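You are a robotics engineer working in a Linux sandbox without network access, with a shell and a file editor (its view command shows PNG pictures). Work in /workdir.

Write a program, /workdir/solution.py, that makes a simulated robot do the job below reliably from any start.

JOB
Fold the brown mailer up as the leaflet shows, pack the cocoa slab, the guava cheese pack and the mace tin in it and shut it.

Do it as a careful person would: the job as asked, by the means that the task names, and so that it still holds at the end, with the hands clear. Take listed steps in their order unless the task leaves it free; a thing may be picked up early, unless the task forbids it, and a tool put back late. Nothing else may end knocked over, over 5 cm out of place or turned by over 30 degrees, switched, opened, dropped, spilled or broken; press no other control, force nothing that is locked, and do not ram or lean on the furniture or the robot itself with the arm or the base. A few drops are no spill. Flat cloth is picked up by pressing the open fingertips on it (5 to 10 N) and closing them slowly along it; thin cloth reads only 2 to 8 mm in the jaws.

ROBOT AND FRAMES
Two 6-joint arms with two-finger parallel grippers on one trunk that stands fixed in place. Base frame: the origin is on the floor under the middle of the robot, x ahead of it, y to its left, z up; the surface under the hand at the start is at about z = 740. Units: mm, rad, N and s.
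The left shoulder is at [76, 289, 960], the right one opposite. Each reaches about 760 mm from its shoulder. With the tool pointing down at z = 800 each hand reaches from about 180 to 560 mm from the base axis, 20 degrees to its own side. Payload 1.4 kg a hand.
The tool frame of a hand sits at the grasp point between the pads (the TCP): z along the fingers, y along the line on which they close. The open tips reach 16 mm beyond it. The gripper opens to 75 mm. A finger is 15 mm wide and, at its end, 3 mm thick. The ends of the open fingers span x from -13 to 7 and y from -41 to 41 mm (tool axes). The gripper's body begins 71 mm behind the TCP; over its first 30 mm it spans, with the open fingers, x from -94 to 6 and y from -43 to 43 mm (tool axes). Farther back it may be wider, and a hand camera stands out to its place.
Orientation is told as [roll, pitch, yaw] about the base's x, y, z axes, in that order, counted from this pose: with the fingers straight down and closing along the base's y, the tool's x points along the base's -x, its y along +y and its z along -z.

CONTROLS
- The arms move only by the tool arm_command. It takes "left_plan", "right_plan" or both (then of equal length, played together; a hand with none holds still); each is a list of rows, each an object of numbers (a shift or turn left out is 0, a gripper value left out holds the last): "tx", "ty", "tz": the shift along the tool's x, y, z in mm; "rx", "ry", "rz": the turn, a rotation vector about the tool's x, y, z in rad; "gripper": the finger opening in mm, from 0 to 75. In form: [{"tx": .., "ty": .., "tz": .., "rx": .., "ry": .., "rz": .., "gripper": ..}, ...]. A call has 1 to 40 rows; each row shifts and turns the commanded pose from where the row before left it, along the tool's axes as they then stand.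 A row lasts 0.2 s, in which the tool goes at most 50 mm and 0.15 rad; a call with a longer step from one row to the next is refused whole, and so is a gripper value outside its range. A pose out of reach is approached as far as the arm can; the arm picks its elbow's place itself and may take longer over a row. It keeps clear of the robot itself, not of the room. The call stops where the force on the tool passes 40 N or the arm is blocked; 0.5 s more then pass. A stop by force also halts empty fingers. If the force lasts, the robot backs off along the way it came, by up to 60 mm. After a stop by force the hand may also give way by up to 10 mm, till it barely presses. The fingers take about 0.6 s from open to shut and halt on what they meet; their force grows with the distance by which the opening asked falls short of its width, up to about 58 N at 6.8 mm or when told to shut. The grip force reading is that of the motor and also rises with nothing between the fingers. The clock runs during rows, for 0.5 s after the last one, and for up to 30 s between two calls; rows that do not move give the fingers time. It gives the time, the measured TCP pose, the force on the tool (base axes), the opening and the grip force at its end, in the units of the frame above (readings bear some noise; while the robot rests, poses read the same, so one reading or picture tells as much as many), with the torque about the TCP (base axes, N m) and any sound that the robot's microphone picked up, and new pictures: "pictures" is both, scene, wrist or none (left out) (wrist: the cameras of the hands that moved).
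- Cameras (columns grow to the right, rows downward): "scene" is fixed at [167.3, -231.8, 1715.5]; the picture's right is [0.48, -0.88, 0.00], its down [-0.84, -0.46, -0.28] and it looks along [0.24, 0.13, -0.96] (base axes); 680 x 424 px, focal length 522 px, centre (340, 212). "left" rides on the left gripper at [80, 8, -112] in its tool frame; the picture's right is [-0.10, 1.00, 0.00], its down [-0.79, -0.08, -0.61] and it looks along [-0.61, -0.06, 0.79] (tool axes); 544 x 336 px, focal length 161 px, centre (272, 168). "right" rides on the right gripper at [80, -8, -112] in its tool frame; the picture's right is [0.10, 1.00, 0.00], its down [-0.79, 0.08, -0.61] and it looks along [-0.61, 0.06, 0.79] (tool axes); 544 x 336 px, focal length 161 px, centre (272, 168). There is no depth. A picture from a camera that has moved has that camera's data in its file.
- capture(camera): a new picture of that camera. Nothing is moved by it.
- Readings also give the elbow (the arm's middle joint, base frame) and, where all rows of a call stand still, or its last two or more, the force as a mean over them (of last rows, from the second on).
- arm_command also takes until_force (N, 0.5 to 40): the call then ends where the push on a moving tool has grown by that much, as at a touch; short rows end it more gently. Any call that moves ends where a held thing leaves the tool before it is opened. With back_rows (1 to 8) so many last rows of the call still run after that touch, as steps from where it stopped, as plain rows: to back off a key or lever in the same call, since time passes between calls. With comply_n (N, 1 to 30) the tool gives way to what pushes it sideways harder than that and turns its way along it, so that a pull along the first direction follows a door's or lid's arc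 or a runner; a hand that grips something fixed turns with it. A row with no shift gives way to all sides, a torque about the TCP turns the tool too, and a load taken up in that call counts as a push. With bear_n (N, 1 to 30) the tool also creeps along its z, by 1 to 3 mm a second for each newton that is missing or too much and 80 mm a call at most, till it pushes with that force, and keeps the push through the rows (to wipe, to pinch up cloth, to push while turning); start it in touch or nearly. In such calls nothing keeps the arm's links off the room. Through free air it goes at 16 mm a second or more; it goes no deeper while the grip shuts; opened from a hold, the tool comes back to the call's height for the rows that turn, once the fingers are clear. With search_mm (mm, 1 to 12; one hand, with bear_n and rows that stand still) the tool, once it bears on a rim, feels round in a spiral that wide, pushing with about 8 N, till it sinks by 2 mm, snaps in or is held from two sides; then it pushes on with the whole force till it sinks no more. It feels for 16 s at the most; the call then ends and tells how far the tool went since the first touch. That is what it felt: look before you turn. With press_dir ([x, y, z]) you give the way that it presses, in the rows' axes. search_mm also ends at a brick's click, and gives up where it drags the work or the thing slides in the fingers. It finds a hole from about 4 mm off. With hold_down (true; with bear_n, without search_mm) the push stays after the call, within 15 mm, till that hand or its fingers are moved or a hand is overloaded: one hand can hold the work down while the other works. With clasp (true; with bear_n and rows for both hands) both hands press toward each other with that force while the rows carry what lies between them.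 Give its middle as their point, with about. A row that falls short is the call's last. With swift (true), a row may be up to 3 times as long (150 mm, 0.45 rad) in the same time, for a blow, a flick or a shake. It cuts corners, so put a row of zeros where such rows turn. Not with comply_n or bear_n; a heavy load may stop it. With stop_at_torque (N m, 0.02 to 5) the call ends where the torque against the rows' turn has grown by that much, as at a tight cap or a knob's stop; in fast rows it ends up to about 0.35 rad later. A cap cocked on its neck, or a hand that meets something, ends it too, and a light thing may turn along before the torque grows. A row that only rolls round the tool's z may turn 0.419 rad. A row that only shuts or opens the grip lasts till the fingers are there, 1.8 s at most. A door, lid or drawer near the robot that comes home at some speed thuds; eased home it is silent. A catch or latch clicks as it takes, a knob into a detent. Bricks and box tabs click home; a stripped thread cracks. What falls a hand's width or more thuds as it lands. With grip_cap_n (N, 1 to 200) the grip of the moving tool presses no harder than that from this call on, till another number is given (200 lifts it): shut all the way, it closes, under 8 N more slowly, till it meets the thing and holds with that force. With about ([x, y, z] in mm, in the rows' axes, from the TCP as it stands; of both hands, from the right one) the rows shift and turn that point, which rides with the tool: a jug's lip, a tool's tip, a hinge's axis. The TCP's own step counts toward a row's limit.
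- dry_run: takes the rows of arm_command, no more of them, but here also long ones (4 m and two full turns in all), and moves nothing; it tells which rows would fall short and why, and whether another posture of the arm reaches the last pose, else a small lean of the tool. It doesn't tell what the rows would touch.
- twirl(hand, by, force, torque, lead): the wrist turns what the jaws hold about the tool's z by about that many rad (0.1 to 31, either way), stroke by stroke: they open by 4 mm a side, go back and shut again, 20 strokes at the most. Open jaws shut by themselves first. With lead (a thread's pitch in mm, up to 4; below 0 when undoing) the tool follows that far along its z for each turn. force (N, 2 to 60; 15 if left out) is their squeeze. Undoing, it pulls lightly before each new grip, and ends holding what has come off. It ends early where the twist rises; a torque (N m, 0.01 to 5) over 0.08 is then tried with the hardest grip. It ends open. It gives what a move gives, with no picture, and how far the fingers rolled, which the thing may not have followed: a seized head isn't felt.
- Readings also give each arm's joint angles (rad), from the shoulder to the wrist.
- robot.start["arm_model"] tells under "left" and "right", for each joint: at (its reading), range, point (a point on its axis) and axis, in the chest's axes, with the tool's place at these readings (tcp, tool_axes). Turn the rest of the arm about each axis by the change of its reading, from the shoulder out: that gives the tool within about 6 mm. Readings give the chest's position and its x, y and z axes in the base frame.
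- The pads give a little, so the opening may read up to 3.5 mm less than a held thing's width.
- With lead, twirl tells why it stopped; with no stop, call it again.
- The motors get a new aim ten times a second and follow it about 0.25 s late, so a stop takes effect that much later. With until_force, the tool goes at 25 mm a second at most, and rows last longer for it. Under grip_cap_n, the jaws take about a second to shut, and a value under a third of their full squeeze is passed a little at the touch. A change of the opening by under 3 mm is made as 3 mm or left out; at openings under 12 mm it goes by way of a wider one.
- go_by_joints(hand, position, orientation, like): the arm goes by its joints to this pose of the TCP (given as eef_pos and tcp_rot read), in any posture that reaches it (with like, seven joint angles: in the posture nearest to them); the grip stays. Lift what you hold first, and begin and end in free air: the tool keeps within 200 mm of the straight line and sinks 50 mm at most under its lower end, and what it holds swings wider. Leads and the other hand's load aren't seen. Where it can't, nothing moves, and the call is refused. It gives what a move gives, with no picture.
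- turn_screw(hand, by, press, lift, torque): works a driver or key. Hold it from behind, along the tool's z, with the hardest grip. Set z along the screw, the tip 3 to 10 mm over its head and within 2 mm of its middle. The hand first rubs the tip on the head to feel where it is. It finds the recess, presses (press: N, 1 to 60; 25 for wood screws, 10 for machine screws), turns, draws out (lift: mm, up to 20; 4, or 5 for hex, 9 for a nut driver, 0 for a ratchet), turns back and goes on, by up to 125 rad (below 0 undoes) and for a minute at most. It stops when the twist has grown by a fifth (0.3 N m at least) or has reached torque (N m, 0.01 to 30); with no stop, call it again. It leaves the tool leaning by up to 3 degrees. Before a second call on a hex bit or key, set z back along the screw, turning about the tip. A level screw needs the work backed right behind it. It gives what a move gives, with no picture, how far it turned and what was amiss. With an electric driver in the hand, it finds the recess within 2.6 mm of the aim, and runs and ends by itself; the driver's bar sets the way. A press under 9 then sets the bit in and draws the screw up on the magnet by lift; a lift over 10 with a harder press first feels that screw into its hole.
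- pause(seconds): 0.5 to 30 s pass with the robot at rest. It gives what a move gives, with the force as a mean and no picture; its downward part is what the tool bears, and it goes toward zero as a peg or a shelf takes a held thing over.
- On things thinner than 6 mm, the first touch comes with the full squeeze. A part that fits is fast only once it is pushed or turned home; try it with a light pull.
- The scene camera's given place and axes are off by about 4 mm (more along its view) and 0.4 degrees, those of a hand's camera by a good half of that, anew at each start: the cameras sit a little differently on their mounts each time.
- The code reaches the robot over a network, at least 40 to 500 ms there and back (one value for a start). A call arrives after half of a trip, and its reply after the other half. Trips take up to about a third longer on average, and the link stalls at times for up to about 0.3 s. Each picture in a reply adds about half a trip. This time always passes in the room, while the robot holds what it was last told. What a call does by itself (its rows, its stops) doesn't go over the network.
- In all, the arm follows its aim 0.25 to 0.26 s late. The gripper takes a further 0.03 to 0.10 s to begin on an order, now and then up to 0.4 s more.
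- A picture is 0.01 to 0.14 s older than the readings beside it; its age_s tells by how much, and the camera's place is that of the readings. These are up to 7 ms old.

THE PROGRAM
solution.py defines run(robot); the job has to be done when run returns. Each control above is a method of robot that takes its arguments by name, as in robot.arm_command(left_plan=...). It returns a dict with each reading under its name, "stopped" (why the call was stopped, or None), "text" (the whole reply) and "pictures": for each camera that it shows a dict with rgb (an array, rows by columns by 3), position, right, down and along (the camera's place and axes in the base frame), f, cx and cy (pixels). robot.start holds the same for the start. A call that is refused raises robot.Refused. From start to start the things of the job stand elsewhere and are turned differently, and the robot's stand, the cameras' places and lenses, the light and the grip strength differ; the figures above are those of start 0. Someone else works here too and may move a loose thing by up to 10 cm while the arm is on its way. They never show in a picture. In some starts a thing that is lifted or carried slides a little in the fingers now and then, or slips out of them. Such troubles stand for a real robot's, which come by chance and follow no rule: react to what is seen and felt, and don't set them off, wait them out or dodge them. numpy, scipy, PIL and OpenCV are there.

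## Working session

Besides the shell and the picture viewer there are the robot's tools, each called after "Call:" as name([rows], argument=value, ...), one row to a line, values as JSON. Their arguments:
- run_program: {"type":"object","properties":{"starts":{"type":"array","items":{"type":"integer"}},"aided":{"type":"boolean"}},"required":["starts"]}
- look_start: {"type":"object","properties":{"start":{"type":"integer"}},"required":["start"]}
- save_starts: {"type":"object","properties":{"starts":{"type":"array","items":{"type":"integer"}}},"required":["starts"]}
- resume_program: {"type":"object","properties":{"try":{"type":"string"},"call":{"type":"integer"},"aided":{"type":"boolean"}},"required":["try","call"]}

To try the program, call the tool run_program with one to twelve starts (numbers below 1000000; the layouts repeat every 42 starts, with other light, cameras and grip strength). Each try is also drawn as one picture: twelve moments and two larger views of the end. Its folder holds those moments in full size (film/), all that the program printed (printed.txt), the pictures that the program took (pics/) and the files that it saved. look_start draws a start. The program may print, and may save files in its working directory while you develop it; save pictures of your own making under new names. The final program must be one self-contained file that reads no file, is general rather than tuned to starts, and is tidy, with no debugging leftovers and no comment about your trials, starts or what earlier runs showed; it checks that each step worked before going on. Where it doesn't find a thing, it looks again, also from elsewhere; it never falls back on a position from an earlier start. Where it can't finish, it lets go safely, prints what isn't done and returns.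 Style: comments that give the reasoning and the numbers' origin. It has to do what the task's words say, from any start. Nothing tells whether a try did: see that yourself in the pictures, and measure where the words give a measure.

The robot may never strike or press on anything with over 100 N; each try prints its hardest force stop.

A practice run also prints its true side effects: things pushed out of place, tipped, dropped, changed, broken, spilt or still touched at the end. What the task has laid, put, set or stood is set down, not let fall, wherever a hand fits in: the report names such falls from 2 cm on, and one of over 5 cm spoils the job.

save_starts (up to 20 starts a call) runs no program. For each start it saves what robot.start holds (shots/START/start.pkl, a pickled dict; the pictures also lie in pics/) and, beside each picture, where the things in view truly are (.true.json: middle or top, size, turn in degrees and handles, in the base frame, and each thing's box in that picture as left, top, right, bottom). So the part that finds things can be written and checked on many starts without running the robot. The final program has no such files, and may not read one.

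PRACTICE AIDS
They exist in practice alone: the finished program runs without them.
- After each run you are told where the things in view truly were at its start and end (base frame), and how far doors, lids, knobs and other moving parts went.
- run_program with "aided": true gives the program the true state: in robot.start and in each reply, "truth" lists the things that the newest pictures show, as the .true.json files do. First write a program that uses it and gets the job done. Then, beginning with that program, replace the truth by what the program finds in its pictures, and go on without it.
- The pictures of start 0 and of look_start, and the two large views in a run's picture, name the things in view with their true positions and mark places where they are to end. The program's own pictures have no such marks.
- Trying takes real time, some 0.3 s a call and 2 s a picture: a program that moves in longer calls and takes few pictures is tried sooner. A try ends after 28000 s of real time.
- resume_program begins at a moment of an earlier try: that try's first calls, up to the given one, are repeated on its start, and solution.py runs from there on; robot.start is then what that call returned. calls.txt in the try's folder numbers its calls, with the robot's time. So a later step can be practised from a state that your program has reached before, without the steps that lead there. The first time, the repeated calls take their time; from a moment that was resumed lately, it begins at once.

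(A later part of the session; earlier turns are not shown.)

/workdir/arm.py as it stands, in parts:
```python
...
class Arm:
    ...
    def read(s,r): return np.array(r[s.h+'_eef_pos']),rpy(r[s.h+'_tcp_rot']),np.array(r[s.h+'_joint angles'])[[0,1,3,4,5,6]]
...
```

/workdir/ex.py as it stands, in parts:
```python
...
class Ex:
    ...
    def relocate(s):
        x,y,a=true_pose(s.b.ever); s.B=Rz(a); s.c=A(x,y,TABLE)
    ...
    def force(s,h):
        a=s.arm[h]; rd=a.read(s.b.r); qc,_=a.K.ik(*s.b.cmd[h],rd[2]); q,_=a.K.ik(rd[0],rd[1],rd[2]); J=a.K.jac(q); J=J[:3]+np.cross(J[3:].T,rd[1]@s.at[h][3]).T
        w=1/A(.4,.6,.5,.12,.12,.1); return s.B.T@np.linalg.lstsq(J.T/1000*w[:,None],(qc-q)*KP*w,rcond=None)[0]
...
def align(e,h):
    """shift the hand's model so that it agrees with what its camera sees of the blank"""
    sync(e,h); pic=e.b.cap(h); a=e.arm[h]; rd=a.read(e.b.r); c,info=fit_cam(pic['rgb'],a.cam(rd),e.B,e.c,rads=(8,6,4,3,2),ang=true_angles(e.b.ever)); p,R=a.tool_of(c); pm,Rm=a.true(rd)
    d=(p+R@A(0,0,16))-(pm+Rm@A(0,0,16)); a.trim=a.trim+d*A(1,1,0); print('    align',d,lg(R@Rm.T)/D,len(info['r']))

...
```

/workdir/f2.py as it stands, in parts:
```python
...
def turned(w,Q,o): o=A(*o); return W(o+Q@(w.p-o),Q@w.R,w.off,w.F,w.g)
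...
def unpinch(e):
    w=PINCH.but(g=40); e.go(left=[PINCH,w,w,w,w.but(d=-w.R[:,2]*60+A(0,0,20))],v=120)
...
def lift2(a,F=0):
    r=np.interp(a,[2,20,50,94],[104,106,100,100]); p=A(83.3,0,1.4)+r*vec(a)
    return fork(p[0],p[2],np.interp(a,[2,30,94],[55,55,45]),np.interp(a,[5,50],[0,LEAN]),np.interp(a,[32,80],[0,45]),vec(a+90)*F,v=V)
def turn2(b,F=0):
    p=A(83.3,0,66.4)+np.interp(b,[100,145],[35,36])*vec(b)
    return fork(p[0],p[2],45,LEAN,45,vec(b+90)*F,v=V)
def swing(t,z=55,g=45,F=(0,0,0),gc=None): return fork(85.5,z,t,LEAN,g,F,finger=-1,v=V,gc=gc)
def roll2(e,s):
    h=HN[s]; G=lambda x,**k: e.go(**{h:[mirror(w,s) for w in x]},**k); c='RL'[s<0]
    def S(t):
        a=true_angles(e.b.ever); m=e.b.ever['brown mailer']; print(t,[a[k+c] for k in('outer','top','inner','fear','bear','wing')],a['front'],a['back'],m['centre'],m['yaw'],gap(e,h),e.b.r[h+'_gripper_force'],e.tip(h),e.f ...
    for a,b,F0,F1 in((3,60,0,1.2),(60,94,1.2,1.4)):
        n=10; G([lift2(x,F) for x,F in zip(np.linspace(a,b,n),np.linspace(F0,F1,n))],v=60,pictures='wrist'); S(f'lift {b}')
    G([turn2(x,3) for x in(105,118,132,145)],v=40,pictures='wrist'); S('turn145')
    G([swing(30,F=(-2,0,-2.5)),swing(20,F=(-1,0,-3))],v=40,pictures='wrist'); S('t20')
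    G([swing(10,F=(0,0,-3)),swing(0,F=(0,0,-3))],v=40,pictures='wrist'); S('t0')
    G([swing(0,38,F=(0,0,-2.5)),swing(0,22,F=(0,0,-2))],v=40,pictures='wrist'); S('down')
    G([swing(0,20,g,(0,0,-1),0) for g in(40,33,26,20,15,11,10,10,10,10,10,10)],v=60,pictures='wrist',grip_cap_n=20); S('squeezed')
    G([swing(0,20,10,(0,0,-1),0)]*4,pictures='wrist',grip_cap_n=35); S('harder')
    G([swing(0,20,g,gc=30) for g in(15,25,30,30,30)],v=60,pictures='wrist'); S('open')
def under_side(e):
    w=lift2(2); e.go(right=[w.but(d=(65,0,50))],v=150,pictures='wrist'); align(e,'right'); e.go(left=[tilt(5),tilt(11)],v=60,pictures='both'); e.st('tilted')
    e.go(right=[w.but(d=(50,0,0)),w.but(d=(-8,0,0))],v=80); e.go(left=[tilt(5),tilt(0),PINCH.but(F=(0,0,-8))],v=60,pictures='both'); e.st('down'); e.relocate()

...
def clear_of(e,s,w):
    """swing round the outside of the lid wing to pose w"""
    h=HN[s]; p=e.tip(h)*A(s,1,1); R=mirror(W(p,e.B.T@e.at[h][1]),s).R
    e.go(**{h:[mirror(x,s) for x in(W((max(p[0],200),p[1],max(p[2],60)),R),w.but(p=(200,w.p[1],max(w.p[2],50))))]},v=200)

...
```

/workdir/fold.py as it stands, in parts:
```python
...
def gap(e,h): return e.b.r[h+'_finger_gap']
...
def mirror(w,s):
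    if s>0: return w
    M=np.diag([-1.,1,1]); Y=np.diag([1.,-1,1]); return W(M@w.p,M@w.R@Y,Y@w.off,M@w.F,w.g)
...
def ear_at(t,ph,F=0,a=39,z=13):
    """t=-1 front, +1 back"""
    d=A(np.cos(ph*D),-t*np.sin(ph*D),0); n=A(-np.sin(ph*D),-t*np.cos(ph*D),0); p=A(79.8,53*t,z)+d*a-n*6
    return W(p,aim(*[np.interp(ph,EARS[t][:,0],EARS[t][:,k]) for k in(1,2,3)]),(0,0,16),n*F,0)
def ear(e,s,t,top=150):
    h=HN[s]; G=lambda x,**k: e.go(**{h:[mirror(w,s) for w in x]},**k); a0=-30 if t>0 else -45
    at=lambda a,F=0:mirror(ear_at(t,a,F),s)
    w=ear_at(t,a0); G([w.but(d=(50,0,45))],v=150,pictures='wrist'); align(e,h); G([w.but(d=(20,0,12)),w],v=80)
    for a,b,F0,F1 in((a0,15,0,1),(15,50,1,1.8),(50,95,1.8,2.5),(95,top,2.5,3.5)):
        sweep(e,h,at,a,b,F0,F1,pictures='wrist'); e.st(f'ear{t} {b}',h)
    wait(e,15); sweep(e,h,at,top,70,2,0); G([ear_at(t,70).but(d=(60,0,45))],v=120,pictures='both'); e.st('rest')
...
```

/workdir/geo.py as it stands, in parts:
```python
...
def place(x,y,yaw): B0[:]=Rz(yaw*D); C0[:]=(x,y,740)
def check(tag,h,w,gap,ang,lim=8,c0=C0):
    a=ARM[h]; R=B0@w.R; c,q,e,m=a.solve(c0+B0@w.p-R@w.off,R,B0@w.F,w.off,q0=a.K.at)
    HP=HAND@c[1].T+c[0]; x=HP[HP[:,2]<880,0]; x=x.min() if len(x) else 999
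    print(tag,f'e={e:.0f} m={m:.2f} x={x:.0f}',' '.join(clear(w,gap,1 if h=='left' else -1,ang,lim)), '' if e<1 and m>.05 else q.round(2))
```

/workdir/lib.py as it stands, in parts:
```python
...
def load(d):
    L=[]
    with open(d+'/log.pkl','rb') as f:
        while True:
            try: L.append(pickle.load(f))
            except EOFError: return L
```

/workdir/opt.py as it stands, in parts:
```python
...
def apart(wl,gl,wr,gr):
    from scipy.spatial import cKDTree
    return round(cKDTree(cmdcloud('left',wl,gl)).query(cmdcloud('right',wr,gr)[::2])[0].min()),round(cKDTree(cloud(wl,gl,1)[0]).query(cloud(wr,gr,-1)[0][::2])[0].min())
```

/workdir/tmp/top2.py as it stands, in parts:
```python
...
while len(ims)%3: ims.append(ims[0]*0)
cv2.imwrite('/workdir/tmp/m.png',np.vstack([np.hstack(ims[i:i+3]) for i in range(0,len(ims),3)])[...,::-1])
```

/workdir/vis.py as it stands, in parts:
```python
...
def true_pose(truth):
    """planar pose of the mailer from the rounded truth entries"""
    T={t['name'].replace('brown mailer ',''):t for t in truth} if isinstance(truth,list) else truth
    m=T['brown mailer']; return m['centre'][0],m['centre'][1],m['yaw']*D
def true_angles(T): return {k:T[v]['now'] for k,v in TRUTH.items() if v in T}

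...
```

Call:
resume_program(try="061_start34", call=119, aided=true)

```text
start 34: the program ran to its end; ended at 321 s after 8 calls; force stops 0; side effects: spice mailer front is still touched; picture: runs/062_start34/film.png
truly, at the start (base frame, mm): brown mailer middle [341.0, 49.0, 741.0], turned -81.0 degrees; cocoa slab middle [543.0, 255.0, 748.0], turned -61.0 degrees; brown mailer inside top [345.0, 50.0, 743.0], turned -81.0 degrees; guava cheese pack middle [552.0, 411.0, 748.0], turned -31.0 degrees; mace tin middle [595.0, -233.0, 748.0], turned -163.0 degrees; brown mailer right wall top middle [365.0, -101.0, 741.0], turned to -0.0 degrees (shut 90.0, open 0.0); brown mailer right outer wall middle [359.0, -65.0, 741.0], turned to -0.0 degrees (shut 90.0, open 0.0); brown mailer right front ear middle [276.0, -65.0, 741.0], turned to -0.0 degrees (shut 90.0, open 0.0); brown mailer right inner wall middle [370.0, -135.0, 741.0], turned to -0.0 degrees (shut 90.0, open 0.0); brown mailer right back ear middle [439.0, -39.0, 741.0], turned to 0.0 degrees (shut 90.0, open 0.0); brown mailer front wall middle [259.0, 36.0, 741.0], turned to 0.0 degrees (shut 90.0, open 0.0); brown mailer left inner wall middle [313.0, 234.0, 741.0], turned to -0.0 degrees (shut 90.0, open 0.0); brown mailer left wall top middle [318.0, 199.0, 741.0], turned to -0.0 degrees (shut 90.0, open 0.0); brown mailer left outer wall middle [324.0, 164.0, 741.0], turned to -0.0 degrees (shut 90.0, open 0.0); brown mailer back wall middle [425.0, 62.0, 741.0], turned to -0.0 degrees (shut 90.0, open 0.0); brown mailer left front ear middle [244.0, 138.0, 741.0], turned to -0.0 degrees (shut 90.0, open 0.0)
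truly, at the end (base frame, mm): brown mailer middle [383.0, 4.0, 741.0], turned -91.0 degrees; cocoa slab middle [543.0, 255.0, 748.0], turned -61.0 degrees; brown mailer inside top [387.0, 3.0, 743.0], turned -91.0 degrees; guava cheese pack middle [552.0, 411.0, 748.0], turned -31.0 degrees; mace tin middle [595.0, -233.0, 748.0], turned -163.0 degrees; brown mailer right inner wall middle [381.0, -73.0, 777.0], turned to 108.8 degrees (shut 90.0, open 0.0); brown mailer right outer wall middle [381.0, -80.0, 774.0], turned to 89.8 degrees (shut 90.0, open 0.0); brown mailer right wall top middle [381.0, -77.0, 808.0], turned to 69.7 degrees (shut 90.0, open 0.0); brown mailer right front ear middle [352.0, -76.0, 772.0], turned to 89.5 degrees (shut 90.0, open 0.0); brown mailer right back ear middle [414.0, -77.0, 775.0], turned to 89.5 degrees (shut 90.0, open 0.0); brown mailer left front ear middle [322.0, 105.0, 773.0], turned to -29.2 degrees (shut 90.0, open 0.0); brown mailer front wall middle [331.0, 5.0, 774.0], turned to 90.1 degrees (shut 90.0, open 0.0); brown mailer back wall middle [438.0, 2.0, 774.0], turned to 83.1 degrees (shut 90.0, open 0.0); brown mailer left outer wall middle [385.0, 120.0, 742.0], turned to 0.7 degrees (shut 90.0, open 0.0); brown mailer right lid wing middle [444.0, -94.0, 855.0], turned to 1.4 degrees (shut 90.0, open 0.0); brown mailer left back ear middle [441.0, 105.0, 772.0], turned to -0.8 degrees (shut 90.0, open 0.0)
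truly, parts that move: brown mailer right wall top turns from 90 (shut) to 0 (open) degrees: -0 at the start, -0 to 89.7 on the way, 69.7 at the end; brown mailer right outer wall turns from 90 (shut) to 0 (open) degrees: -0 at the start, -0 to 90.4 on the way, 89.8 at the end; brown mailer right front ear turns from 90 (shut) to 0 (open) degrees: -0 at the start, -0 to 90 on the way, 89.5 at the end; brown mailer right inner wall turns from 90 (shut) to 0 (open) degrees: -0 at the start, -0 to 110 on the way, 108.8 at the end; brown mailer right back ear turns from 90 (shut) to 0 (open) degrees: 0 at the start, 0 to 91.3 on the way, 89.5 at the end; brown mailer front wall turns from 90 (shut) to 0 (open) degrees: 0 at the start, 0 to 91.6 on the way, 90.1 at the end; brown mailer left inner wall turns from 90 (shut) to 0 (open) degrees: -0 at the start, -0 to 2.6 on the way, 2.6 at the end; brown mailer left wall top turns from 90 (shut) to 0 (open) degrees: -0 at the start, -0 to -0 on the way, -0 at the end
low [87.9, 76.5, 72.0, 89.3, 89.1] 90.4 83.4 40.2 0.5 [87.2 10.2 21.1] [-0.7 -0.3 -2.5] [] 
20 [90.4, 68.6, 107.4, 90.0, 90.0] 90.4 83.2 11.7 11.3 [84.5 10.3 21.3] [-0.3 -0.2 -1.3] [] 
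30 [90.0, 70.1, 110.0, 89.5, 89.5] 90.4 83.2 8.6 27.2 [86.5 11.1 21.2] [-0.6 -0.5 -1.1] [] 
42 [90.0, 70.1, 110.0, 89.5, 89.5] 90.4 83.2 8.6 38.2 [86.1 10.8 21.2] [-0.5 -0.5 -1.2] [] 
55 [90.0, 70.1, 110.0, 89.5, 89.5] 90.4 83.2 8.6 38.7 [86.1 10.8 21.2] [-0.5 -0.5 -1.2] [] 
open [89.9, 69.6, 109.0, 89.5, 89.5] 90.4 83.2 21.6 0.1 [87.3  9.3 21.6] [-0.7  0.3 -1.8] [] 
HIT right innerR/body [85.5  5.  12. ]
press [89.8, 70.0, 108.6, 89.5, 89.5] 90.1 83.2 21.6 0.5 [90.4 -1.7  6.1] [-0.6  0.4 -8.6] [] 
up [89.8, 69.7, 108.8, 89.5, 89.5] 90.1 83.1 29.6 0.1 [88.6  6.9 30.3] [-0.3 -1.1  1. ] []
```

```bash
cd /workdir && python3 - <<'E'
from lib import *
L=load('runs/062_start34')
keys=set(L[0])
for i,r in enumerate(L):
    print(i,[(k,r[k]) for k in r if k not in keys and k not in('pictures','truth','cmd','text','state')])
print(L[3]['text'][:1800])
for t in L[-1]['truth']:
    if 'right inner' in t['name'] or 'right wall top' in t['name'] or 'right outer' in t['name']: print(t)
E
ls runs/062_start34/film runs/062_start34/pics | head -50
```

```text
0 []
1 []
2 []
3 []
4 []
5 []
6 []
7 []
8 []
time_s: 312.7
left_eef_pos: [327.6, 56.0, 797.5]
left_tcp_rot: [0.009, -0.901, -1.571]
left_force: [-1.3, -0.5, 8.4]
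left_mean force: [-0.32, 0.76, 8.9]
left_torque: [0.02, 0.1, 0.03]
left_finger_gap: 2.9
left_gripper_force: 22.2
left_joint angles: [0.489, 0.38, 0.0, 2.389, -0.171, 0.813, -0.857]
left_elbow: [163.9, 244.9, 1205.1]
right_eef_pos: [383.2, -64.0, 784.4]
right_tcp_rot: [0.059, -0.78, -0.042]
right_force: [-0.4, 0.4, 1.2]
right_mean force: [-0.32, 0.15, 0.5]
right_torque: [-0.09, 0.0, 0.0]
right_finger_gap: 8.6
right_gripper_force: 27.2
right_joint angles: [0.768, 0.461, 0.0, 2.29, -0.248, 2.058, 0.623]
right_elbow: [158.9, -205.0, 1197.1]
right joints allow a turn about the tool's z of: [1.396, -2.793]
chest position: [-0.0, -0.0, 959.9]
chest axes: [[1.0, 0.0, 0.0001], [0.0, 1.0, 0.0], [-0.0001, 0.0, 1.0]]
{'name': 'brown mailer right inner wall', 'centre': [381.0, -73.0, 777.0], 'handles': [[381.0, -72.0, 753.0]], 'moves': 'turns', 'axis': [-1.0, 0.02, 0.0], 'pivot': [381.0, -74.0, 809.0], 'now': 108.8, 'shut_open': [90.0, 0.0]}
{'name': 'brown mailer right outer wall', 'centre': [381.0, -80.0, 774.0], 'moves': 'turns', 'axis': [-1.0, 0.02, 0.0], 'pivot': [381.0, -80.0, 742.0], 'now': 89.8, 'shut_open': [90.0, 0.0]}
{'name': 'brown mailer right wall top', 'centre': [381.0, -77.0, 808.0], 'moves': 'turns', 'axis': [-1.0, 0.02, 0.0], 'pivot': [381.0, -80.0, 807.0], 'now': 69.7, 'shut_open': [90.0, 0.0]}
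runs/062_start34/film:
00_265s.png
01_265s.png
02_279s.png
03_279s.png
04_279s.png
05_294s.png
06_294s.png
07_311s.png
08_311s.png
09_311s.png
10_321s.png
11_321s.png

runs/062_start34/pics:
158_right.json
158_right.png
159_right.json
159_right.png
160_right.json
160_right.png
162_right.json
162_right.png
163_right.json
163_right.png
164_right.json
164_right.png
165_right.json
165_right.png
166_right.json
166_right.png
167_right.json
167_right.png
```

View /workdir/runs/062_start34/film.png

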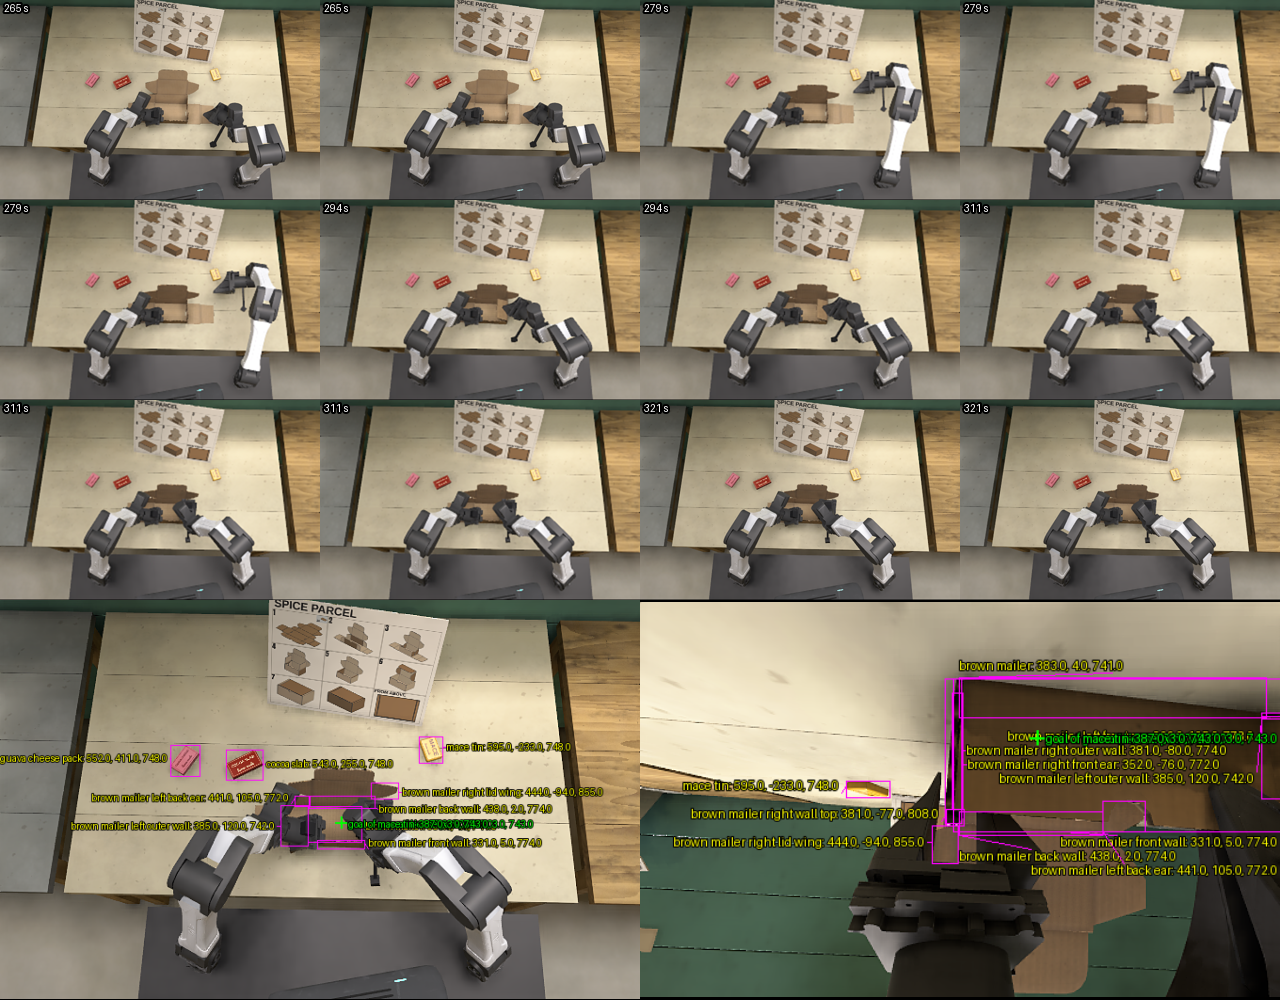

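```bash
cd /workdir
tail -1 runs/062_start34/calls.txt
cat > solution.py <<'E'
import sys; sys.path.insert(0,'/workdir')
from f2 import *
def run(robot):
    e=Ex(robot,34); h='right'; c='R'; G=lambda x,**k: e.go(right=x,**k)
    def S(t):
        a=true_angles(e.b.ever); print(t,[a[k+c] for k in('outer','top','inner','fear','bear')],a['front'],a['back'],gap(e,h),e.b.r[h+'_gripper_force'],e.tip(h),e.force(h),[l for l in e.b.r['text'].split('\n') if not l.startswith(('left','right','chest','time','picture'))],e.b.r['stopped'] or '')
    G([swing(0,85,30,gc=30)],v=80,grip_cap_n=200)
    w=W((80,0,69),ori((-.45,0,-1),(0,-1,0))@Rz(0),g=0)
    w=W((80,0,69),ori((0,.3,-1),(1,0,0)),g=0)
    G([w.but(d=(0,0,20))]*4,pictures='wrist'); S('over')
    G([w.but(d=(0,0,4)),w.but(F=(0,0,-1)),w.but(F=(0,0,-1))],v=40,pictures='wrist'); S('1')
    for F in(4,8,14,22):
        G([w.but(F=(0,0,-F))]*2,pictures='wrist'); S(F)
    G([w,w.but(d=(0,0,30))],pictures='wrist'); S('up')
E
```

```text
127 320.9 s arm_command
```

Call:
resume_program(try="062_start34", call=127, aided=true)

```text
start 34: the program ran to its end; ended at 336 s after 8 calls; force stops 0; side effects: spice mailer front is still touched; picture: runs/063_start34/film.png
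truly, at the start (base frame, mm): brown mailer middle [341.0, 49.0, 741.0], turned -81.0 degrees; cocoa slab middle [543.0, 255.0, 748.0], turned -61.0 degrees; brown mailer inside top [345.0, 50.0, 743.0], turned -81.0 degrees; guava cheese pack middle [552.0, 411.0, 748.0], turned -31.0 degrees; mace tin middle [595.0, -233.0, 748.0], turned -163.0 degrees; brown mailer right wall top middle [365.0, -101.0, 741.0], turned to -0.0 degrees (shut 90.0, open 0.0); brown mailer right outer wall middle [359.0, -65.0, 741.0], turned to -0.0 degrees (shut 90.0, open 0.0); brown mailer right front ear middle [276.0, -65.0, 741.0], turned to -0.0 degrees (shut 90.0, open 0.0); brown mailer right inner wall middle [370.0, -135.0, 741.0], turned to -0.0 degrees (shut 90.0, open 0.0); brown mailer right back ear middle [439.0, -39.0, 741.0], turned to 0.0 degrees (shut 90.0, open 0.0); brown mailer front wall middle [259.0, 36.0, 741.0], turned to 0.0 degrees (shut 90.0, open 0.0); brown mailer left inner wall middle [313.0, 234.0, 741.0], turned to -0.0 degrees (shut 90.0, open 0.0); brown mailer left wall top middle [318.0, 199.0, 741.0], turned to -0.0 degrees (shut 90.0, open 0.0); brown mailer left outer wall middle [324.0, 164.0, 741.0], turned to -0.0 degrees (shut 90.0, open 0.0); brown mailer back wall middle [425.0, 62.0, 741.0], turned to -0.0 degrees (shut 90.0, open 0.0); brown mailer left front ear middle [244.0, 138.0, 741.0], turned to -0.0 degrees (shut 90.0, open 0.0)
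truly, at the end (base frame, mm): brown mailer middle [383.0, 4.0, 742.0], turned -91.0 degrees; cocoa slab middle [543.0, 255.0, 748.0], turned -61.0 degrees; brown mailer inside top [387.0, 3.0, 743.0], turned -91.0 degrees; guava cheese pack middle [552.0, 411.0, 748.0], turned -31.0 degrees; mace tin middle [595.0, -233.0, 748.0], turned -163.0 degrees; brown mailer right wall top middle [381.0, -77.0, 808.0], turned to 70.0 degrees (shut 90.0, open 0.0); brown mailer left front ear middle [323.0, 105.0, 773.0], turned to -29.2 degrees (shut 90.0, open 0.0); brown mailer front wall middle [331.0, 5.0, 774.0], turned to 90.3 degrees (shut 90.0, open 0.0); brown mailer right lid wing middle [444.0, -94.0, 855.0], turned to 1.4 degrees (shut 90.0, open 0.0); brown mailer right inner wall middle [381.0, -72.0, 777.0], turned to 107.6 degrees (shut 90.0, open 0.0); brown mailer right outer wall middle [381.0, -80.0, 774.0], turned to 89.8 degrees (shut 90.0, open 0.0); brown mailer right back ear middle [414.0, -77.0, 775.0], turned to 89.4 degrees (shut 90.0, open 0.0); brown mailer left outer wall middle [385.0, 120.0, 742.0], turned to 0.6 degrees (shut 90.0, open 0.0); brown mailer lid middle [447.0, 2.0, 856.0], turned to 1.1 degrees (shut 90.0, open 0.0); brown mailer left back ear middle [441.0, 105.0, 772.0], turned to -0.8 degrees (shut 90.0, open 0.0); brown mailer back wall middle [438.0, 2.0, 774.0], turned to 83.1 degrees (shut 90.0, open 0.0)
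truly, parts that move: brown mailer right wall top turns from 90 (shut) to 0 (open) degrees: -0 at the start, -0 to 77.2 on the way, 70 at the end; brown mailer right outer wall turns from 90 (shut) to 0 (open) degrees: -0 at the start, -0 to 90.4 on the way, 89.8 at the end; brown mailer right front ear turns from 90 (shut) to 0 (open) degrees: -0 at the start, -0 to 90 on the way, 89.5 at the end; brown mailer right inner wall turns from 90 (shut) to 0 (open) degrees: -0 at the start, -0 to 110 on the way, 107.6 at the end; brown mailer right back ear turns from 90 (shut) to 0 (open) degrees: 0 at the start, 0 to 90 on the way, 89.4 at the end; brown mailer front wall turns from 90 (shut) to 0 (open) degrees: 0 at the start, 0 to 90.4 on the way, 90.3 at the end; brown mailer left inner wall turns from 90 (shut) to 0 (open) degrees: -0 at the start, -0 to -0 on the way, -0 at the end; brown mailer left wall top turns from 90 (shut) to 0 (open) degrees: -0 at the start, -0 to -0 on the way, -0 at the end
over [89.8, 69.6, 108.5, 89.5, 89.5] 90.2 83.1 0.0 40.8 [81.9  3.9 93.5] [-0.4 -0.4 -0.9] [] 
1 [89.8, 69.6, 108.4, 89.5, 89.5] 90.2 83.1 0.0 40.6 [82.2  2.1 71.5] [-0.5 -0.1 -1.7] [] 
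4 [89.8, 69.9, 108.1, 89.5, 89.5] 90.2 83.1 0.0 40.7 [83.1  1.2 69.4] [-0.6 -0.4 -3.4] [] 
8 [89.8, 70.1, 107.8, 89.5, 89.5] 90.2 83.1 0.0 41.0 [81.4 -0.4 68.4] [-0.6 -0.2 -7.3] [] 
14 [89.8, 70.4, 107.4, 89.5, 89.5] 90.2 83.1 0.0 41.3 [81.4 -0.5 67.3] [ -0.9  -0.2 -12.8] [] 
22 [89.7, 70.7, 107.1, 89.5, 89.4] 90.2 83.1 0.0 40.8 [80.4 -2.  65.6] [ -1.2  -0.1 -20.2] [] 
up [89.8, 70.0, 107.6, 89.5, 89.4] 90.3 83.1 0.0 40.5 [ 82.8   3.3 100. ] [-0.5 -0.9  0.4] []
```

```bash
cd /workdir && cat > tmp/slot.py <<'E'
import sys; sys.path.insert(0,'/workdir')
from ex import *
import glob
out=[]
for run in('052_start34','060_start34','058_start34','061_start34'):
    L=load('runs/'+run); ever={}
    for i,r in enumerate(L):
        ever.update({t['name'].replace('brown mailer ',''):t for t in r.get('truth',[])})
        for h,p in (r.get('pictures') or {}).items():
            if h=='scene' or 'brown mailer' not in ever: continue
            x,y,a=true_pose(ever); c=Cam.of(p)
            for s in(1,-1):
                P=A(x,y,743)+Rz(a)@A(76.5*s,0,0); px=c.px(P); d=(P-c.p)@c.R[:,2]
                if 30<px[0]<510 and 30<px[1]<230 and d>30: out.append((d,run,i,h,s,px,p['rgb']))
out.sort(key=lambda t:t[0]); T=[]
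for d,run,i,h,s,px,rgb in out[:60:4]:
    x,y=px.astype(int); print(round(d),run,i,h,s)
    T.append(cv2.resize(rgb[y-30:y+30,x-30:x+30],None,fx=4,fy=4,interpolation=cv2.INTER_CUBIC))
T+= [T[0]*0]*(15-len(T))
cv2.imwrite('tmp/m.png',np.vstack([np.hstack(T[i:i+5]) for i in(0,5,10)])[...,::-1])
E
python3 tmp/slot.py
```

```text
104 052_start34 27 right 1
107 060_start34 0 left -1
109 058_start34 34 left -1
112 052_start34 11 right 1
122 058_start34 15 right 1
136 058_start34 14 right 1
137 061_start34 18 right 1
139 060_start34 8 right 1
144 060_start34 34 right 1
146 060_start34 31 right 1
148 061_start34 16 right 1
150 061_start34 19 right -1
152 052_start34 33 left -1
154 060_start34 33 right 1
156 060_start34 34 right -1
```

View /workdir/tmp/m.png

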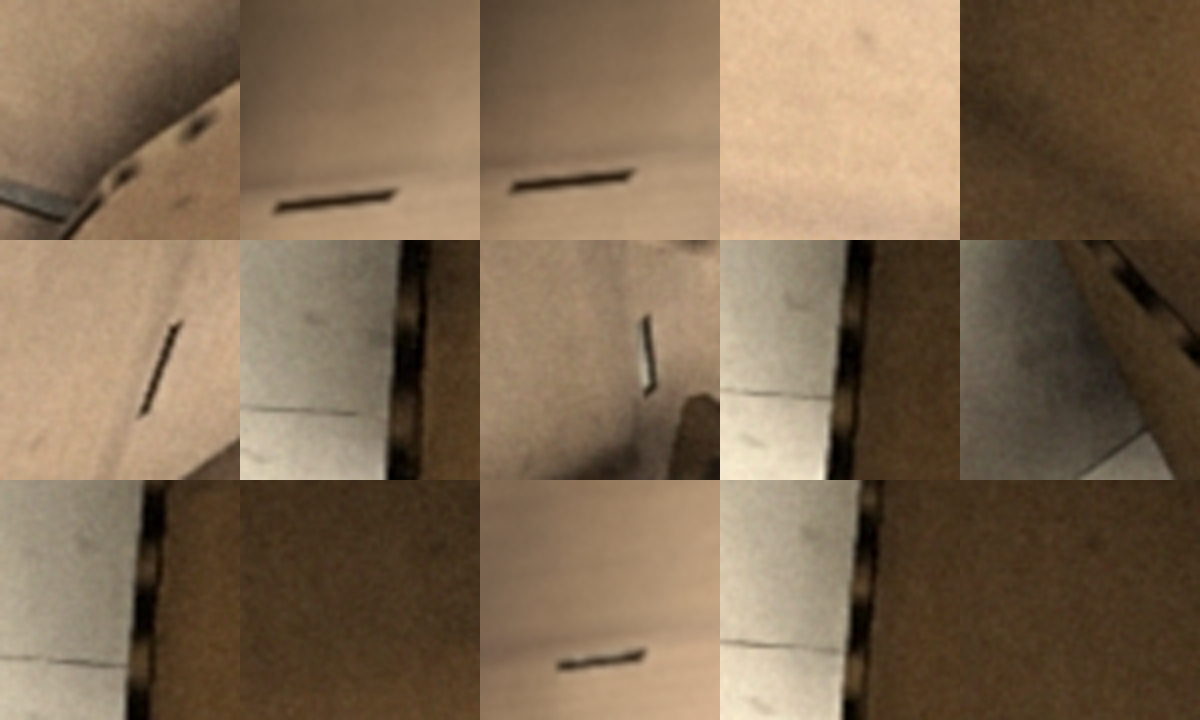

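```bash
cd /workdir && cat > solution.py <<'E'
import sys; sys.path.insert(0,'/workdir')
from f2 import *
def run(robot):
    e=Ex(robot,34); h='right'; c='R'; G=lambda x,**k: e.go(right=x,**k)
    def S(t):
        a=true_angles(e.b.ever); print(t,[a[k+c] for k in('outer','top','inner','fear','bear')],a['front'],a['back'],gap(e,h),e.b.r[h+'_gripper_force'],e.tip(h),e.force(h),[l for l in e.b.r['text'].split('\n') if not l.startswith(('left','right','chest','time','picture'))],e.b.r['stopped'] or '')
    G([swing(0,34,22,gc=22)]*2,v=40,pictures='wrist',grip_cap_n=200); S('start')
    G([swing(0,34,g,(0,0,0),0) for g in(18,13,9,9,9,9,9,9)],v=60,pictures='wrist',grip_cap_n=10); S('10')
    for F in(4,8,12,16):
        G([swing(0,30,9,(0,0,-F),0)]*3,pictures='wrist'); S(F)
    G([swing(0,25,9,gc=0)]*2+[swing(0,25,g,gc=22) for g in(15,20,22,22)],v=60,pictures='wrist'); S('open')
E
```

```text
(no output)
```

Call:
resume_program(try="062_start34", call=127, aided=true)

```text
start 34: the program ran to its end; ended at 333 s after 7 calls; force stops 0; side effects: spice mailer front is still touched; picture: runs/064_start34/film.png
truly, at the start (base frame, mm): brown mailer middle [341.0, 49.0, 741.0], turned -81.0 degrees; cocoa slab middle [543.0, 255.0, 748.0], turned -61.0 degrees; brown mailer inside top [345.0, 50.0, 743.0], turned -81.0 degrees; guava cheese pack middle [552.0, 411.0, 748.0], turned -31.0 degrees; mace tin middle [595.0, -233.0, 748.0], turned -163.0 degrees; brown mailer right wall top middle [365.0, -101.0, 741.0], turned to -0.0 degrees (shut 90.0, open 0.0); brown mailer right outer wall middle [359.0, -65.0, 741.0], turned to -0.0 degrees (shut 90.0, open 0.0); brown mailer right front ear middle [276.0, -65.0, 741.0], turned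 to -0.0 degrees (shut 90.0, open 0.0); brown mailer right inner wall middle [370.0, -135.0, 741.0], turned to -0.0 degrees (shut 90.0, open 0.0); brown mailer right back ear middle [439.0, -39.0, 741.0], turned to 0.0 degrees (shut 90.0, open 0.0); brown mailer front wall middle [259.0, 36.0, 741.0], turned to 0.0 degrees (shut 90.0, open 0.0); brown mailer left inner wall middle [313.0, 234.0, 741.0], turned to -0.0 degrees (shut 90.0, open 0.0); brown mailer left wall top middle [318.0, 199.0, 741.0], turned to -0.0 degrees (shut 90.0, open 0.0); brown mailer left outer wall middle [324.0, 164.0, 741.0], turned to -0.0 degrees (shut 90.0, open 0.0); brown mailer back wall middle [425.0, 62.0, 741.0], turned to -0.0 degrees (shut 90.0, open 0.0); brown mailer left front ear middle [244.0, 138.0, 741.0], turned to -0.0 degrees (shut 90.0, open 0.0)
truly, at the end (base frame, mm): brown mailer middle [383.0, 3.0, 742.0], turned -91.0 degrees; cocoa slab middle [543.0, 255.0, 748.0], turned -61.0 degrees; brown mailer inside top [387.0, 3.0, 743.0], turned -91.0 degrees; guava cheese pack middle [552.0, 411.0, 748.0], turned -31.0 degrees; mace tin middle [595.0, -233.0, 748.0], turned -163.0 degrees; brown mailer right inner wall middle [381.0, -73.0, 776.0], turned to 99.6 degrees (shut 90.0, open 0.0); brown mailer right outer wall middle [381.0, -80.0, 774.0], turned to 89.7 degrees (shut 90.0, open 0.0); brown mailer right wall top middle [381.0, -77.0, 807.0], turned to 79.6 degrees (shut 90.0, open 0.0); brown mailer right back ear middle [411.0, -77.0, 773.0], turned to 89.5 degrees (shut 90.0, open 0.0); brown mailer right front ear middle [352.0, -76.0, 772.0], turned to 89.5 degrees (shut 90.0, open 0.0); brown mailer left front ear middle [323.0, 104.0, 773.0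], turned to -29.2 degrees (shut 90.0, open 0.0); brown mailer front wall middle [331.0, 5.0, 774.0], turned to 90.3 degrees (shut 90.0, open 0.0); brown mailer right lid wing middle [434.0, -94.0, 856.0], turned to 1.4 degrees (shut 90.0, open 0.0); brown mailer back wall middle [435.0, 2.0, 774.0], turned to 88.4 degrees (shut 90.0, open 0.0); brown mailer left outer wall middle [385.0, 119.0, 742.0], turned to 0.7 degrees (shut 90.0, open 0.0); brown mailer lid middle [436.0, 2.0, 856.0], turned to 1.1 degrees (shut 90.0, open 0.0)
truly, parts that move: brown mailer right wall top turns from 90 (shut) to 0 (open) degrees: -0 at the start, -0 to 80.2 on the way, 79.6 at the end; brown mailer right outer wall turns from 90 (shut) to 0 (open) degrees: -0 at the start, -0 to 90.2 on the way, 89.7 at the end; brown mailer right front ear turns from 90 (shut) to 0 (open) degrees: -0 at the start, -0 to 89.7 on the way, 89.5 at the end; brown mailer right inner wall turns from 90 (shut) to 0 (open) degrees: -0 at the start, -0 to 111.3 on the way, 99.6 at the end; brown mailer right back ear turns from 90 (shut) to 0 (open) degrees: 0 at the start, 0 to 89.7 on the way, 89.5 at the end; brown mailer front wall turns from 90 (shut) to 0 (open) degrees: 0 at the start, 0 to 90.3 on the way, 90.3 at the end; brown mailer left inner wall turns from 90 (shut) to 0 (open) degrees: -0 at the start, -0 to -0 on the way, -0 at the end; brown mailer left wall top turns from 90 (shut) to 0 (open) degrees: -0 at the start, -0 to -0 on the way, -0 at the end
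start [89.8, 69.6, 108.8, 89.5, 89.5] 90.1 83.1 21.6 0.0 [88.3  7.7 34.9] [-0.4 -1.   0.7] [] 
10 [90.2, 68.7, 111.3, 89.7, 89.7] 90.2 83.1 9.1 9.5 [86.5  8.8 36.3] [-0.4 -0.7 -0. ] [] 
4 [90.0, 72.0, 108.1, 89.5, 89.5] 90.2 83.1 9.1 10.1 [86.4  8.  34.4] [-1.   0.8 -6.1] [] 
8 [89.9, 72.3, 107.8, 89.5, 89.5] 90.2 83.1 9.1 10.0 [85.6  6.7 33.5] [ -1.2   1.3 -10.3] [] 
12 [89.7, 80.1, 100.2, 89.5, 89.4] 90.2 84.6 9.3 10.3 [84.3  5.3 31.2] [ -0.8   0.5 -13. ] ['heard: click'] 
16 [89.7, 80.2, 100.2, 89.5, 89.5] 90.2 88.3 9.3 11.5 [84.7  4.1 29. ] [ -1.    0.2 -16.1] [] 
open [89.7, 79.6, 99.6, 89.5, 89.5] 90.3 88.4 22.2 0.2 [88.   9.7 29.1] [-0.6 -0.6 -0.7] []
```

```bash
cd /workdir
tail -1 runs/064_start34/calls.txt
python3 - <<'E'
s=open('/workdir/f2.py').read()
a=s.index("    G([swing(0,38,F=(0,0,-2.5)),swing(0,22,F=(0,0,-2))]"); b=s.index("def under_side(e):")
s=s[:a]+'''    G([swing(0,38,F=(0,0,-2.5)),swing(0,15,F=(0,0,-2))],v=40,pictures='wrist'); S('down')
    for cap in(25,35,40):
        G([swing(0,16,g,gc=0) for g in(40,33,26,20,15,11,10,10,10,10)],v=60,pictures='wrist',grip_cap_n=cap); S('squeezed')
        if gap(e,h)<10:
            for F in(8,13,17):
                r=G([swing(0,20,9,(0,0,-F),0)]*3,pictures='wrist',grip_cap_n=10); S(F)
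                if r.get('heard'): break
            if r.get('heard'): break
        G([swing(0,17,g,gc=30) for g in(15,25,30)],v=60,pictures='wrist'); S('open')
    G([swing(0,20,g,gc=22) for g in(15,20,22,22)],v=60,pictures='wrist'); S('open')
'''+s[b:]
s+='''
GRIP=swing(0,30,9,gc=0)
def second(e):
    unpinch(e); e.go(left=[W((-200,-40,110),mirror(ear_at(-1,-45),-1).R,g=0)],v=200,grip_cap_n=200)
    e.go(right=[GRIP]*6,grip_cap_n=20); e.go(right=[GRIP.but(F=(0,0,-8))]*2,pictures='wrist'); e.st('gripped','right'); e.relocate()
    ear(e,-1,-1,145); clear_of(e,-1,ear_at(1,-30)); ear(e,-1,1,150); clear_of(e,-1,lift2(2))
    w=mirror(lift2(2),-1); T=lambda a:turned(GRIP,Ry(a*D),(84.7,0,0))
    e.go(left=[w.but(d=(-65,0,50))],v=150,pictures='wrist'); align(e,'left'); e.go(right=[T(3),T(7)],v=60,pictures='both'); e.st('tilted')
    e.go(left=[w.but(d=(-50,0,0)),w.but(d=(8,0,0))],v=80); e.go(right=[T(3),GRIP,GRIP.but(F=(0,0,-8))],v=60,pictures='both'); e.st('down'); e.relocate()
    roll2(e,-1)
'''
open('/workdir/f2.py','w').write(s)
E
cat > solution.py <<'E'
import sys; sys.path.insert(0,'/workdir')
from f2 import *
def run(robot):
    e=Ex(robot,34); second(e)
E
cat > tmp/c20.py <<'E'
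import sys; sys.path.insert(0,'/workdir')
from f2 import *
from opt import *
place(383,3,-91)
an=dict(front=90,back=88,fearR=90,bearR=90,outerR=90,topR=80,innerR=100,fearL=-29)
check('grip','right',GRIP.but(F=(0,0,-8)),9,an); check('gripT','right',turned(GRIP,Ry(7*D),(84.7,0,0)),9,an)
for t in(-1,1):
    for a in(-45 if t<0 else -30,0,50,100,150):
        w=mirror(ear_at(t,a,2),-1); check(f'ear{t} {a}','left',w,0,{**an,('fearL' if t<0 else 'bearL'):a},lim=4); print('    ',apart(w,0,GRIP.but(F=(0,0,-8)),9))
for w in(lift2(2),lift2(50),lift2(94),turn2(145),swing(30),swing(0),swing(0,15)):
    print(apart(mirror(w,-1),45,GRIP.but(F=(0,0,-8)),9),end=' ')
E
python3 tmp/c20.py
```

```text
134 333.1 s arm_command
grip e=0 m=0.75 x=208 fearR/tip:3 fearR/finger:2 bearR/tip:2 bearR/finger:2 outerR/tip:1 outerR/finger:1 topR/finger:0 innerR/tip:0 innerR/finger:0 
gripT e=0 m=0.68 x=234 fearR/tip:2 fearR/finger:0 bearR/tip:0 bearR/finger:0 outerR/tip:0 outerR/finger:0 topR/finger:0 innerR/tip:0 innerR/finger:0 
ear-1 -45 e=0 m=0.33 x=191 fearL/tip:0 fearL/finger:0 
     (161, 159)
ear-1 0 e=0 m=0.39 x=208 fearL/tip:0 fearL/finger:2 
     (173, 167)
ear-1 50 e=0 m=0.42 x=217 fearL/tip:3 
     (162, 154)
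ear-1 100 e=0 m=0.38 x=214 fearL/tip:0 fearL/finger:4 
     (126, 122)
ear-1 150 e=0 m=0.62 x=252 front/finger:0 fearL/tip:0 fearL/finger:0 
     (81, 74)
ear1 -30 e=0 m=0.67 x=359 bearL/tip:0 bearL/finger:0 
     (197, 191)
ear1 0 e=0 m=0.70 x=334 bearL/tip:0 bearL/finger:0 
     (195, 191)
ear1 50 e=0 m=0.76 x=290 bearL/tip:0 bearL/finger:4 
     (174, 171)
ear1 100 e=0 m=0.67 x=258 bearL/tip:1 
     (145, 142)
ear1 150 e=0 m=0.29 x=264 bearL/tip:1 
     (103, 107)
(235, 226) (187, 178) (123, 115) (103, 96) (97, 90) (64, 56) (65, 58) 
```

Call:
resume_program(try="064_start34", call=134, aided=true)

```text
start 34: the program ran to its end; ended at 437 s after 44 calls; force stops 0; side effects: spice mailer right side is still touched; spice mailer right inner is still touched; spice mailer left side is still touched; spice mailer left inner is still touched; picture: runs/065_start34/film.png
truly, at the start (base frame, mm): brown mailer middle [341.0, 49.0, 741.0], turned -81.0 degrees; cocoa slab middle [543.0, 255.0, 748.0], turned -61.0 degrees; brown mailer inside top [345.0, 50.0, 743.0], turned -81.0 degrees; guava cheese pack middle [552.0, 411.0, 748.0], turned -31.0 degrees; mace tin middle [595.0, -233.0, 748.0], turned -163.0 degrees; brown mailer right wall top middle [365.0, -101.0, 741.0], turned to -0.0 degrees (shut 90.0, open 0.0); brown mailer right outer wall middle [359.0, -65.0, 741.0], turned to -0.0 degrees (shut 90.0, open 0.0); brown mailer right front ear middle [276.0, -65.0, 741.0], turned to -0.0 degrees (shut 90.0, open 0.0); brown mailer right inner wall middle [370.0, -135.0, 741.0], turned to -0.0 degrees (shut 90.0, open 0.0); brown mailer right back ear middle [439.0, -39.0, 741.0], turned to 0.0 degrees (shut 90.0,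 open 0.0); brown mailer front wall middle [259.0, 36.0, 741.0], turned to 0.0 degrees (shut 90.0, open 0.0); brown mailer left inner wall middle [313.0, 234.0, 741.0], turned to -0.0 degrees (shut 90.0, open 0.0); brown mailer left wall top middle [318.0, 199.0, 741.0], turned to -0.0 degrees (shut 90.0, open 0.0); brown mailer left outer wall middle [324.0, 164.0, 741.0], turned to -0.0 degrees (shut 90.0, open 0.0); brown mailer back wall middle [425.0, 62.0, 741.0], turned to -0.0 degrees (shut 90.0, open 0.0); brown mailer left front ear middle [244.0, 138.0, 741.0], turned to -0.0 degrees (shut 90.0, open 0.0)
truly, at the end (base frame, mm): brown mailer middle [379.0, -4.0, 742.0], turned -91.0 degrees; cocoa slab middle [543.0, 255.0, 748.0], turned -61.0 degrees; guava cheese pack middle [552.0, 411.0, 748.0], turned -31.0 degrees; mace tin middle [595.0, -233.0, 748.0], turned -163.0 degrees; brown mailer left wall top middle [381.0, 75.0, 806.0], turned to 94.2 degrees (shut 90.0, open 0.0); brown mailer right inner wall middle [378.0, -81.0, 776.0], turned to 100.4 degrees (shut 90.0, open 0.0); brown mailer right outer wall middle [378.0, -87.0, 774.0], turned to 90.4 degrees (shut 90.0, open 0.0); brown mailer right wall top middle [378.0, -83.0, 807.0], turned to 80.0 degrees (shut 90.0, open 0.0); brown mailer left inner wall middle [380.0, 56.0, 779.0], turned to 54.0 degrees (shut 90.0, open 0.0); brown mailer left outer wall middle [381.0, 79.0, 774.0], turned to 90.4 degrees (shut 90.0, open 0.0); brown mailer right front ear middle [348.0, -83.0, 773.0], turned to 89.9 degrees (shut 90.0, open 0.0); brown mailer left lid wing middle [434.0, 91.0, 856.0], turned to 1.1 degrees (shut 90.0, open 0.0); brown mailer right lid wing middle [430.0, -101.0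, 856.0], turned to 1.4 degrees (shut 90.0, open 0.0); brown mailer front wall middle [327.0, -3.0, 774.0], turned to 89.4 degrees (shut 90.0, open 0.0); brown mailer back wall middle [431.0, -5.0, 774.0], turned to 88.7 degrees (shut 90.0, open 0.0); brown mailer lid middle [432.0, -5.0, 856.0], turned to 1.0 degrees (shut 90.0, open 0.0)
truly, parts that move: brown mailer right wall top turns from 90 (shut) to 0 (open) degrees: -0 at the start, -0 to 80.2 on the way, 80 at the end; brown mailer right outer wall turns from 90 (shut) to 0 (open) degrees: -0 at the start, -0 to 90.4 on the way, 90.4 at the end; brown mailer right front ear turns from 90 (shut) to 0 (open) degrees: -0 at the start, -0 to 90 on the way, 89.9 at the end; brown mailer right inner wall turns from 90 (shut) to 0 (open) degrees: -0 at the start, -0 to 111.3 on the way, 100.4 at the end; brown mailer right back ear turns from 90 (shut) to 0 (open) degrees: 0 at the start, 0 to 89.8 on the way, 89.8 at the end; brown mailer front wall turns from 90 (shut) to 0 (open) degrees: 0 at the start, 0 to 90.3 on the way, 89.4 at the end; brown mailer left inner wall turns from 90 (shut) to 0 (open) degrees: -0 at the start, -0 to 64.3 on the way, 54 at the end; brown mailer left wall top turns from 90 (shut) to 0 (open) degrees: -0 at the start, -0 to 98.4 on the way, 94.2 at the end
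1.1] 89.4 88.6 [379.0, -1.0, 741.0] -91.0 44.5 0.1 [-82.7   1.1  52.7] [-0.  0. -2.] [] 
t0 [88.6, 98.2, 14.1, 90.0, 92.9, 1.1] 89.4 88.6 [379.0, -1.0, 741.0] -91.0 44.5 0.3 [-83.9   1.2  51.8] [-0.9 -0.6 -1. ] [] 
RESYNC  left None [('left hand out of reach, approached as far as the arm can', 'row 2 (row 2: the arm would meet the other arm; short by 5.0 mm and 0.0 rad)')]
down [88.7, 98.4, 16.7, 90.0, 92.9, 1.1] 89.4 88.6 [379.0, -1.0, 741.0] -91.0 44.6 0.7 [-83.9   2.2  49.7] [0. 0. 0.] [] 
RESYNC  left None [('left hand out of reach, approached as far as the arm can', 'row 1 (row 1: the arm would meet the other arm; short by 11.0 mm and 0.0 rad)')]
squeezed [90.4, 97.1, 62.9, 90.0, 92.9, 1.1] 89.4 88.6 [379.0, -3.0, 741.0] -91.0 14.7 25.5 [-76.1   2.6  49.4] [0. 0. 0.] [] 
RESYNC  left None [('left hand out of reach, approached as far as the arm can', 'row 1 (row 1: the arm would meet the other arm; short by 9.0 mm and 0.0 rad)')]
open [88.1, 89.9, 45.3, 90.0, 89.3, 1.1] 89.4 88.6 [379.0, -3.0, 741.0] -91.0 29.9 0.0 [-81.5   4.2  48.3] [0. 0. 0.] [] 
RESYNC  left None [('left hand out of reach, approached as far as the arm can', 'row 1 (row 1: the arm would meet the other arm; short by 11.0 mm and 0.0 rad)')]
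squeezed [90.4, 97.4, 62.5, 90.0, 90.2, 1.1] 89.4 88.6 [379.0, -4.0, 741.0] -91.0 15.0 33.2 [-75.    4.1  47.8] [0. 0. 0.] [] 
RESYNC  left None [('left hand out of reach, approached as far as the arm can', 'row 1 (row 1: the arm would meet the other arm; short by 10.0 mm and 0.0 rad)')]
open [88.1, 90.6, 46.8, 90.0, 89.4, 1.1] 89.4 88.6 [379.0, -4.0, 741.0] -91.0 30.1 0.1 [-81.7   3.   47.2] [0. 0. 0.] [] 
RESYNC  left None [('left hand out of reach, approached as far as the arm can', 'row 1 (row 1: the arm would meet the other arm; short by 10.0 mm and 0.0 rad)')]
squeezed [90.4, 96.0, 64.3, 90.0, 90.7, 1.1] 89.4 88.6 [379.0, -4.0, 741.0] -91.0 15.7 26.5 [-74.5   3.2  46.5] [0. 0. 0.] [] 
RESYNC  left None [('left hand out of reach, approached as far as the arm can', 'row 1 (row 1: the arm would meet the other arm; short by 11.0 mm and 0.0 rad)')]
open [88.4, 92.4, 48.9, 89.3, 89.4, 1.1] 89.4 88.6 [379.0, -4.0, 741.0] -91.0 29.6 0.1 [-82.3   2.   46.3] [0. 0. 0.] [] 
RESYNC  left None [('left hand out of reach, approached as far as the arm can', 'row 1 (row 1: the arm would meet the other arm; short by 10.0 mm and 0.0 rad)')]
open [90.4, 94.2, 54.0, 89.3, 90.2, 1.1] 89.4 88.6 [379.0, -4.0, 742.0] -91.0 22.1 2.3 [-77.9   1.7  45.8] [0. 0. 0.] []
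```

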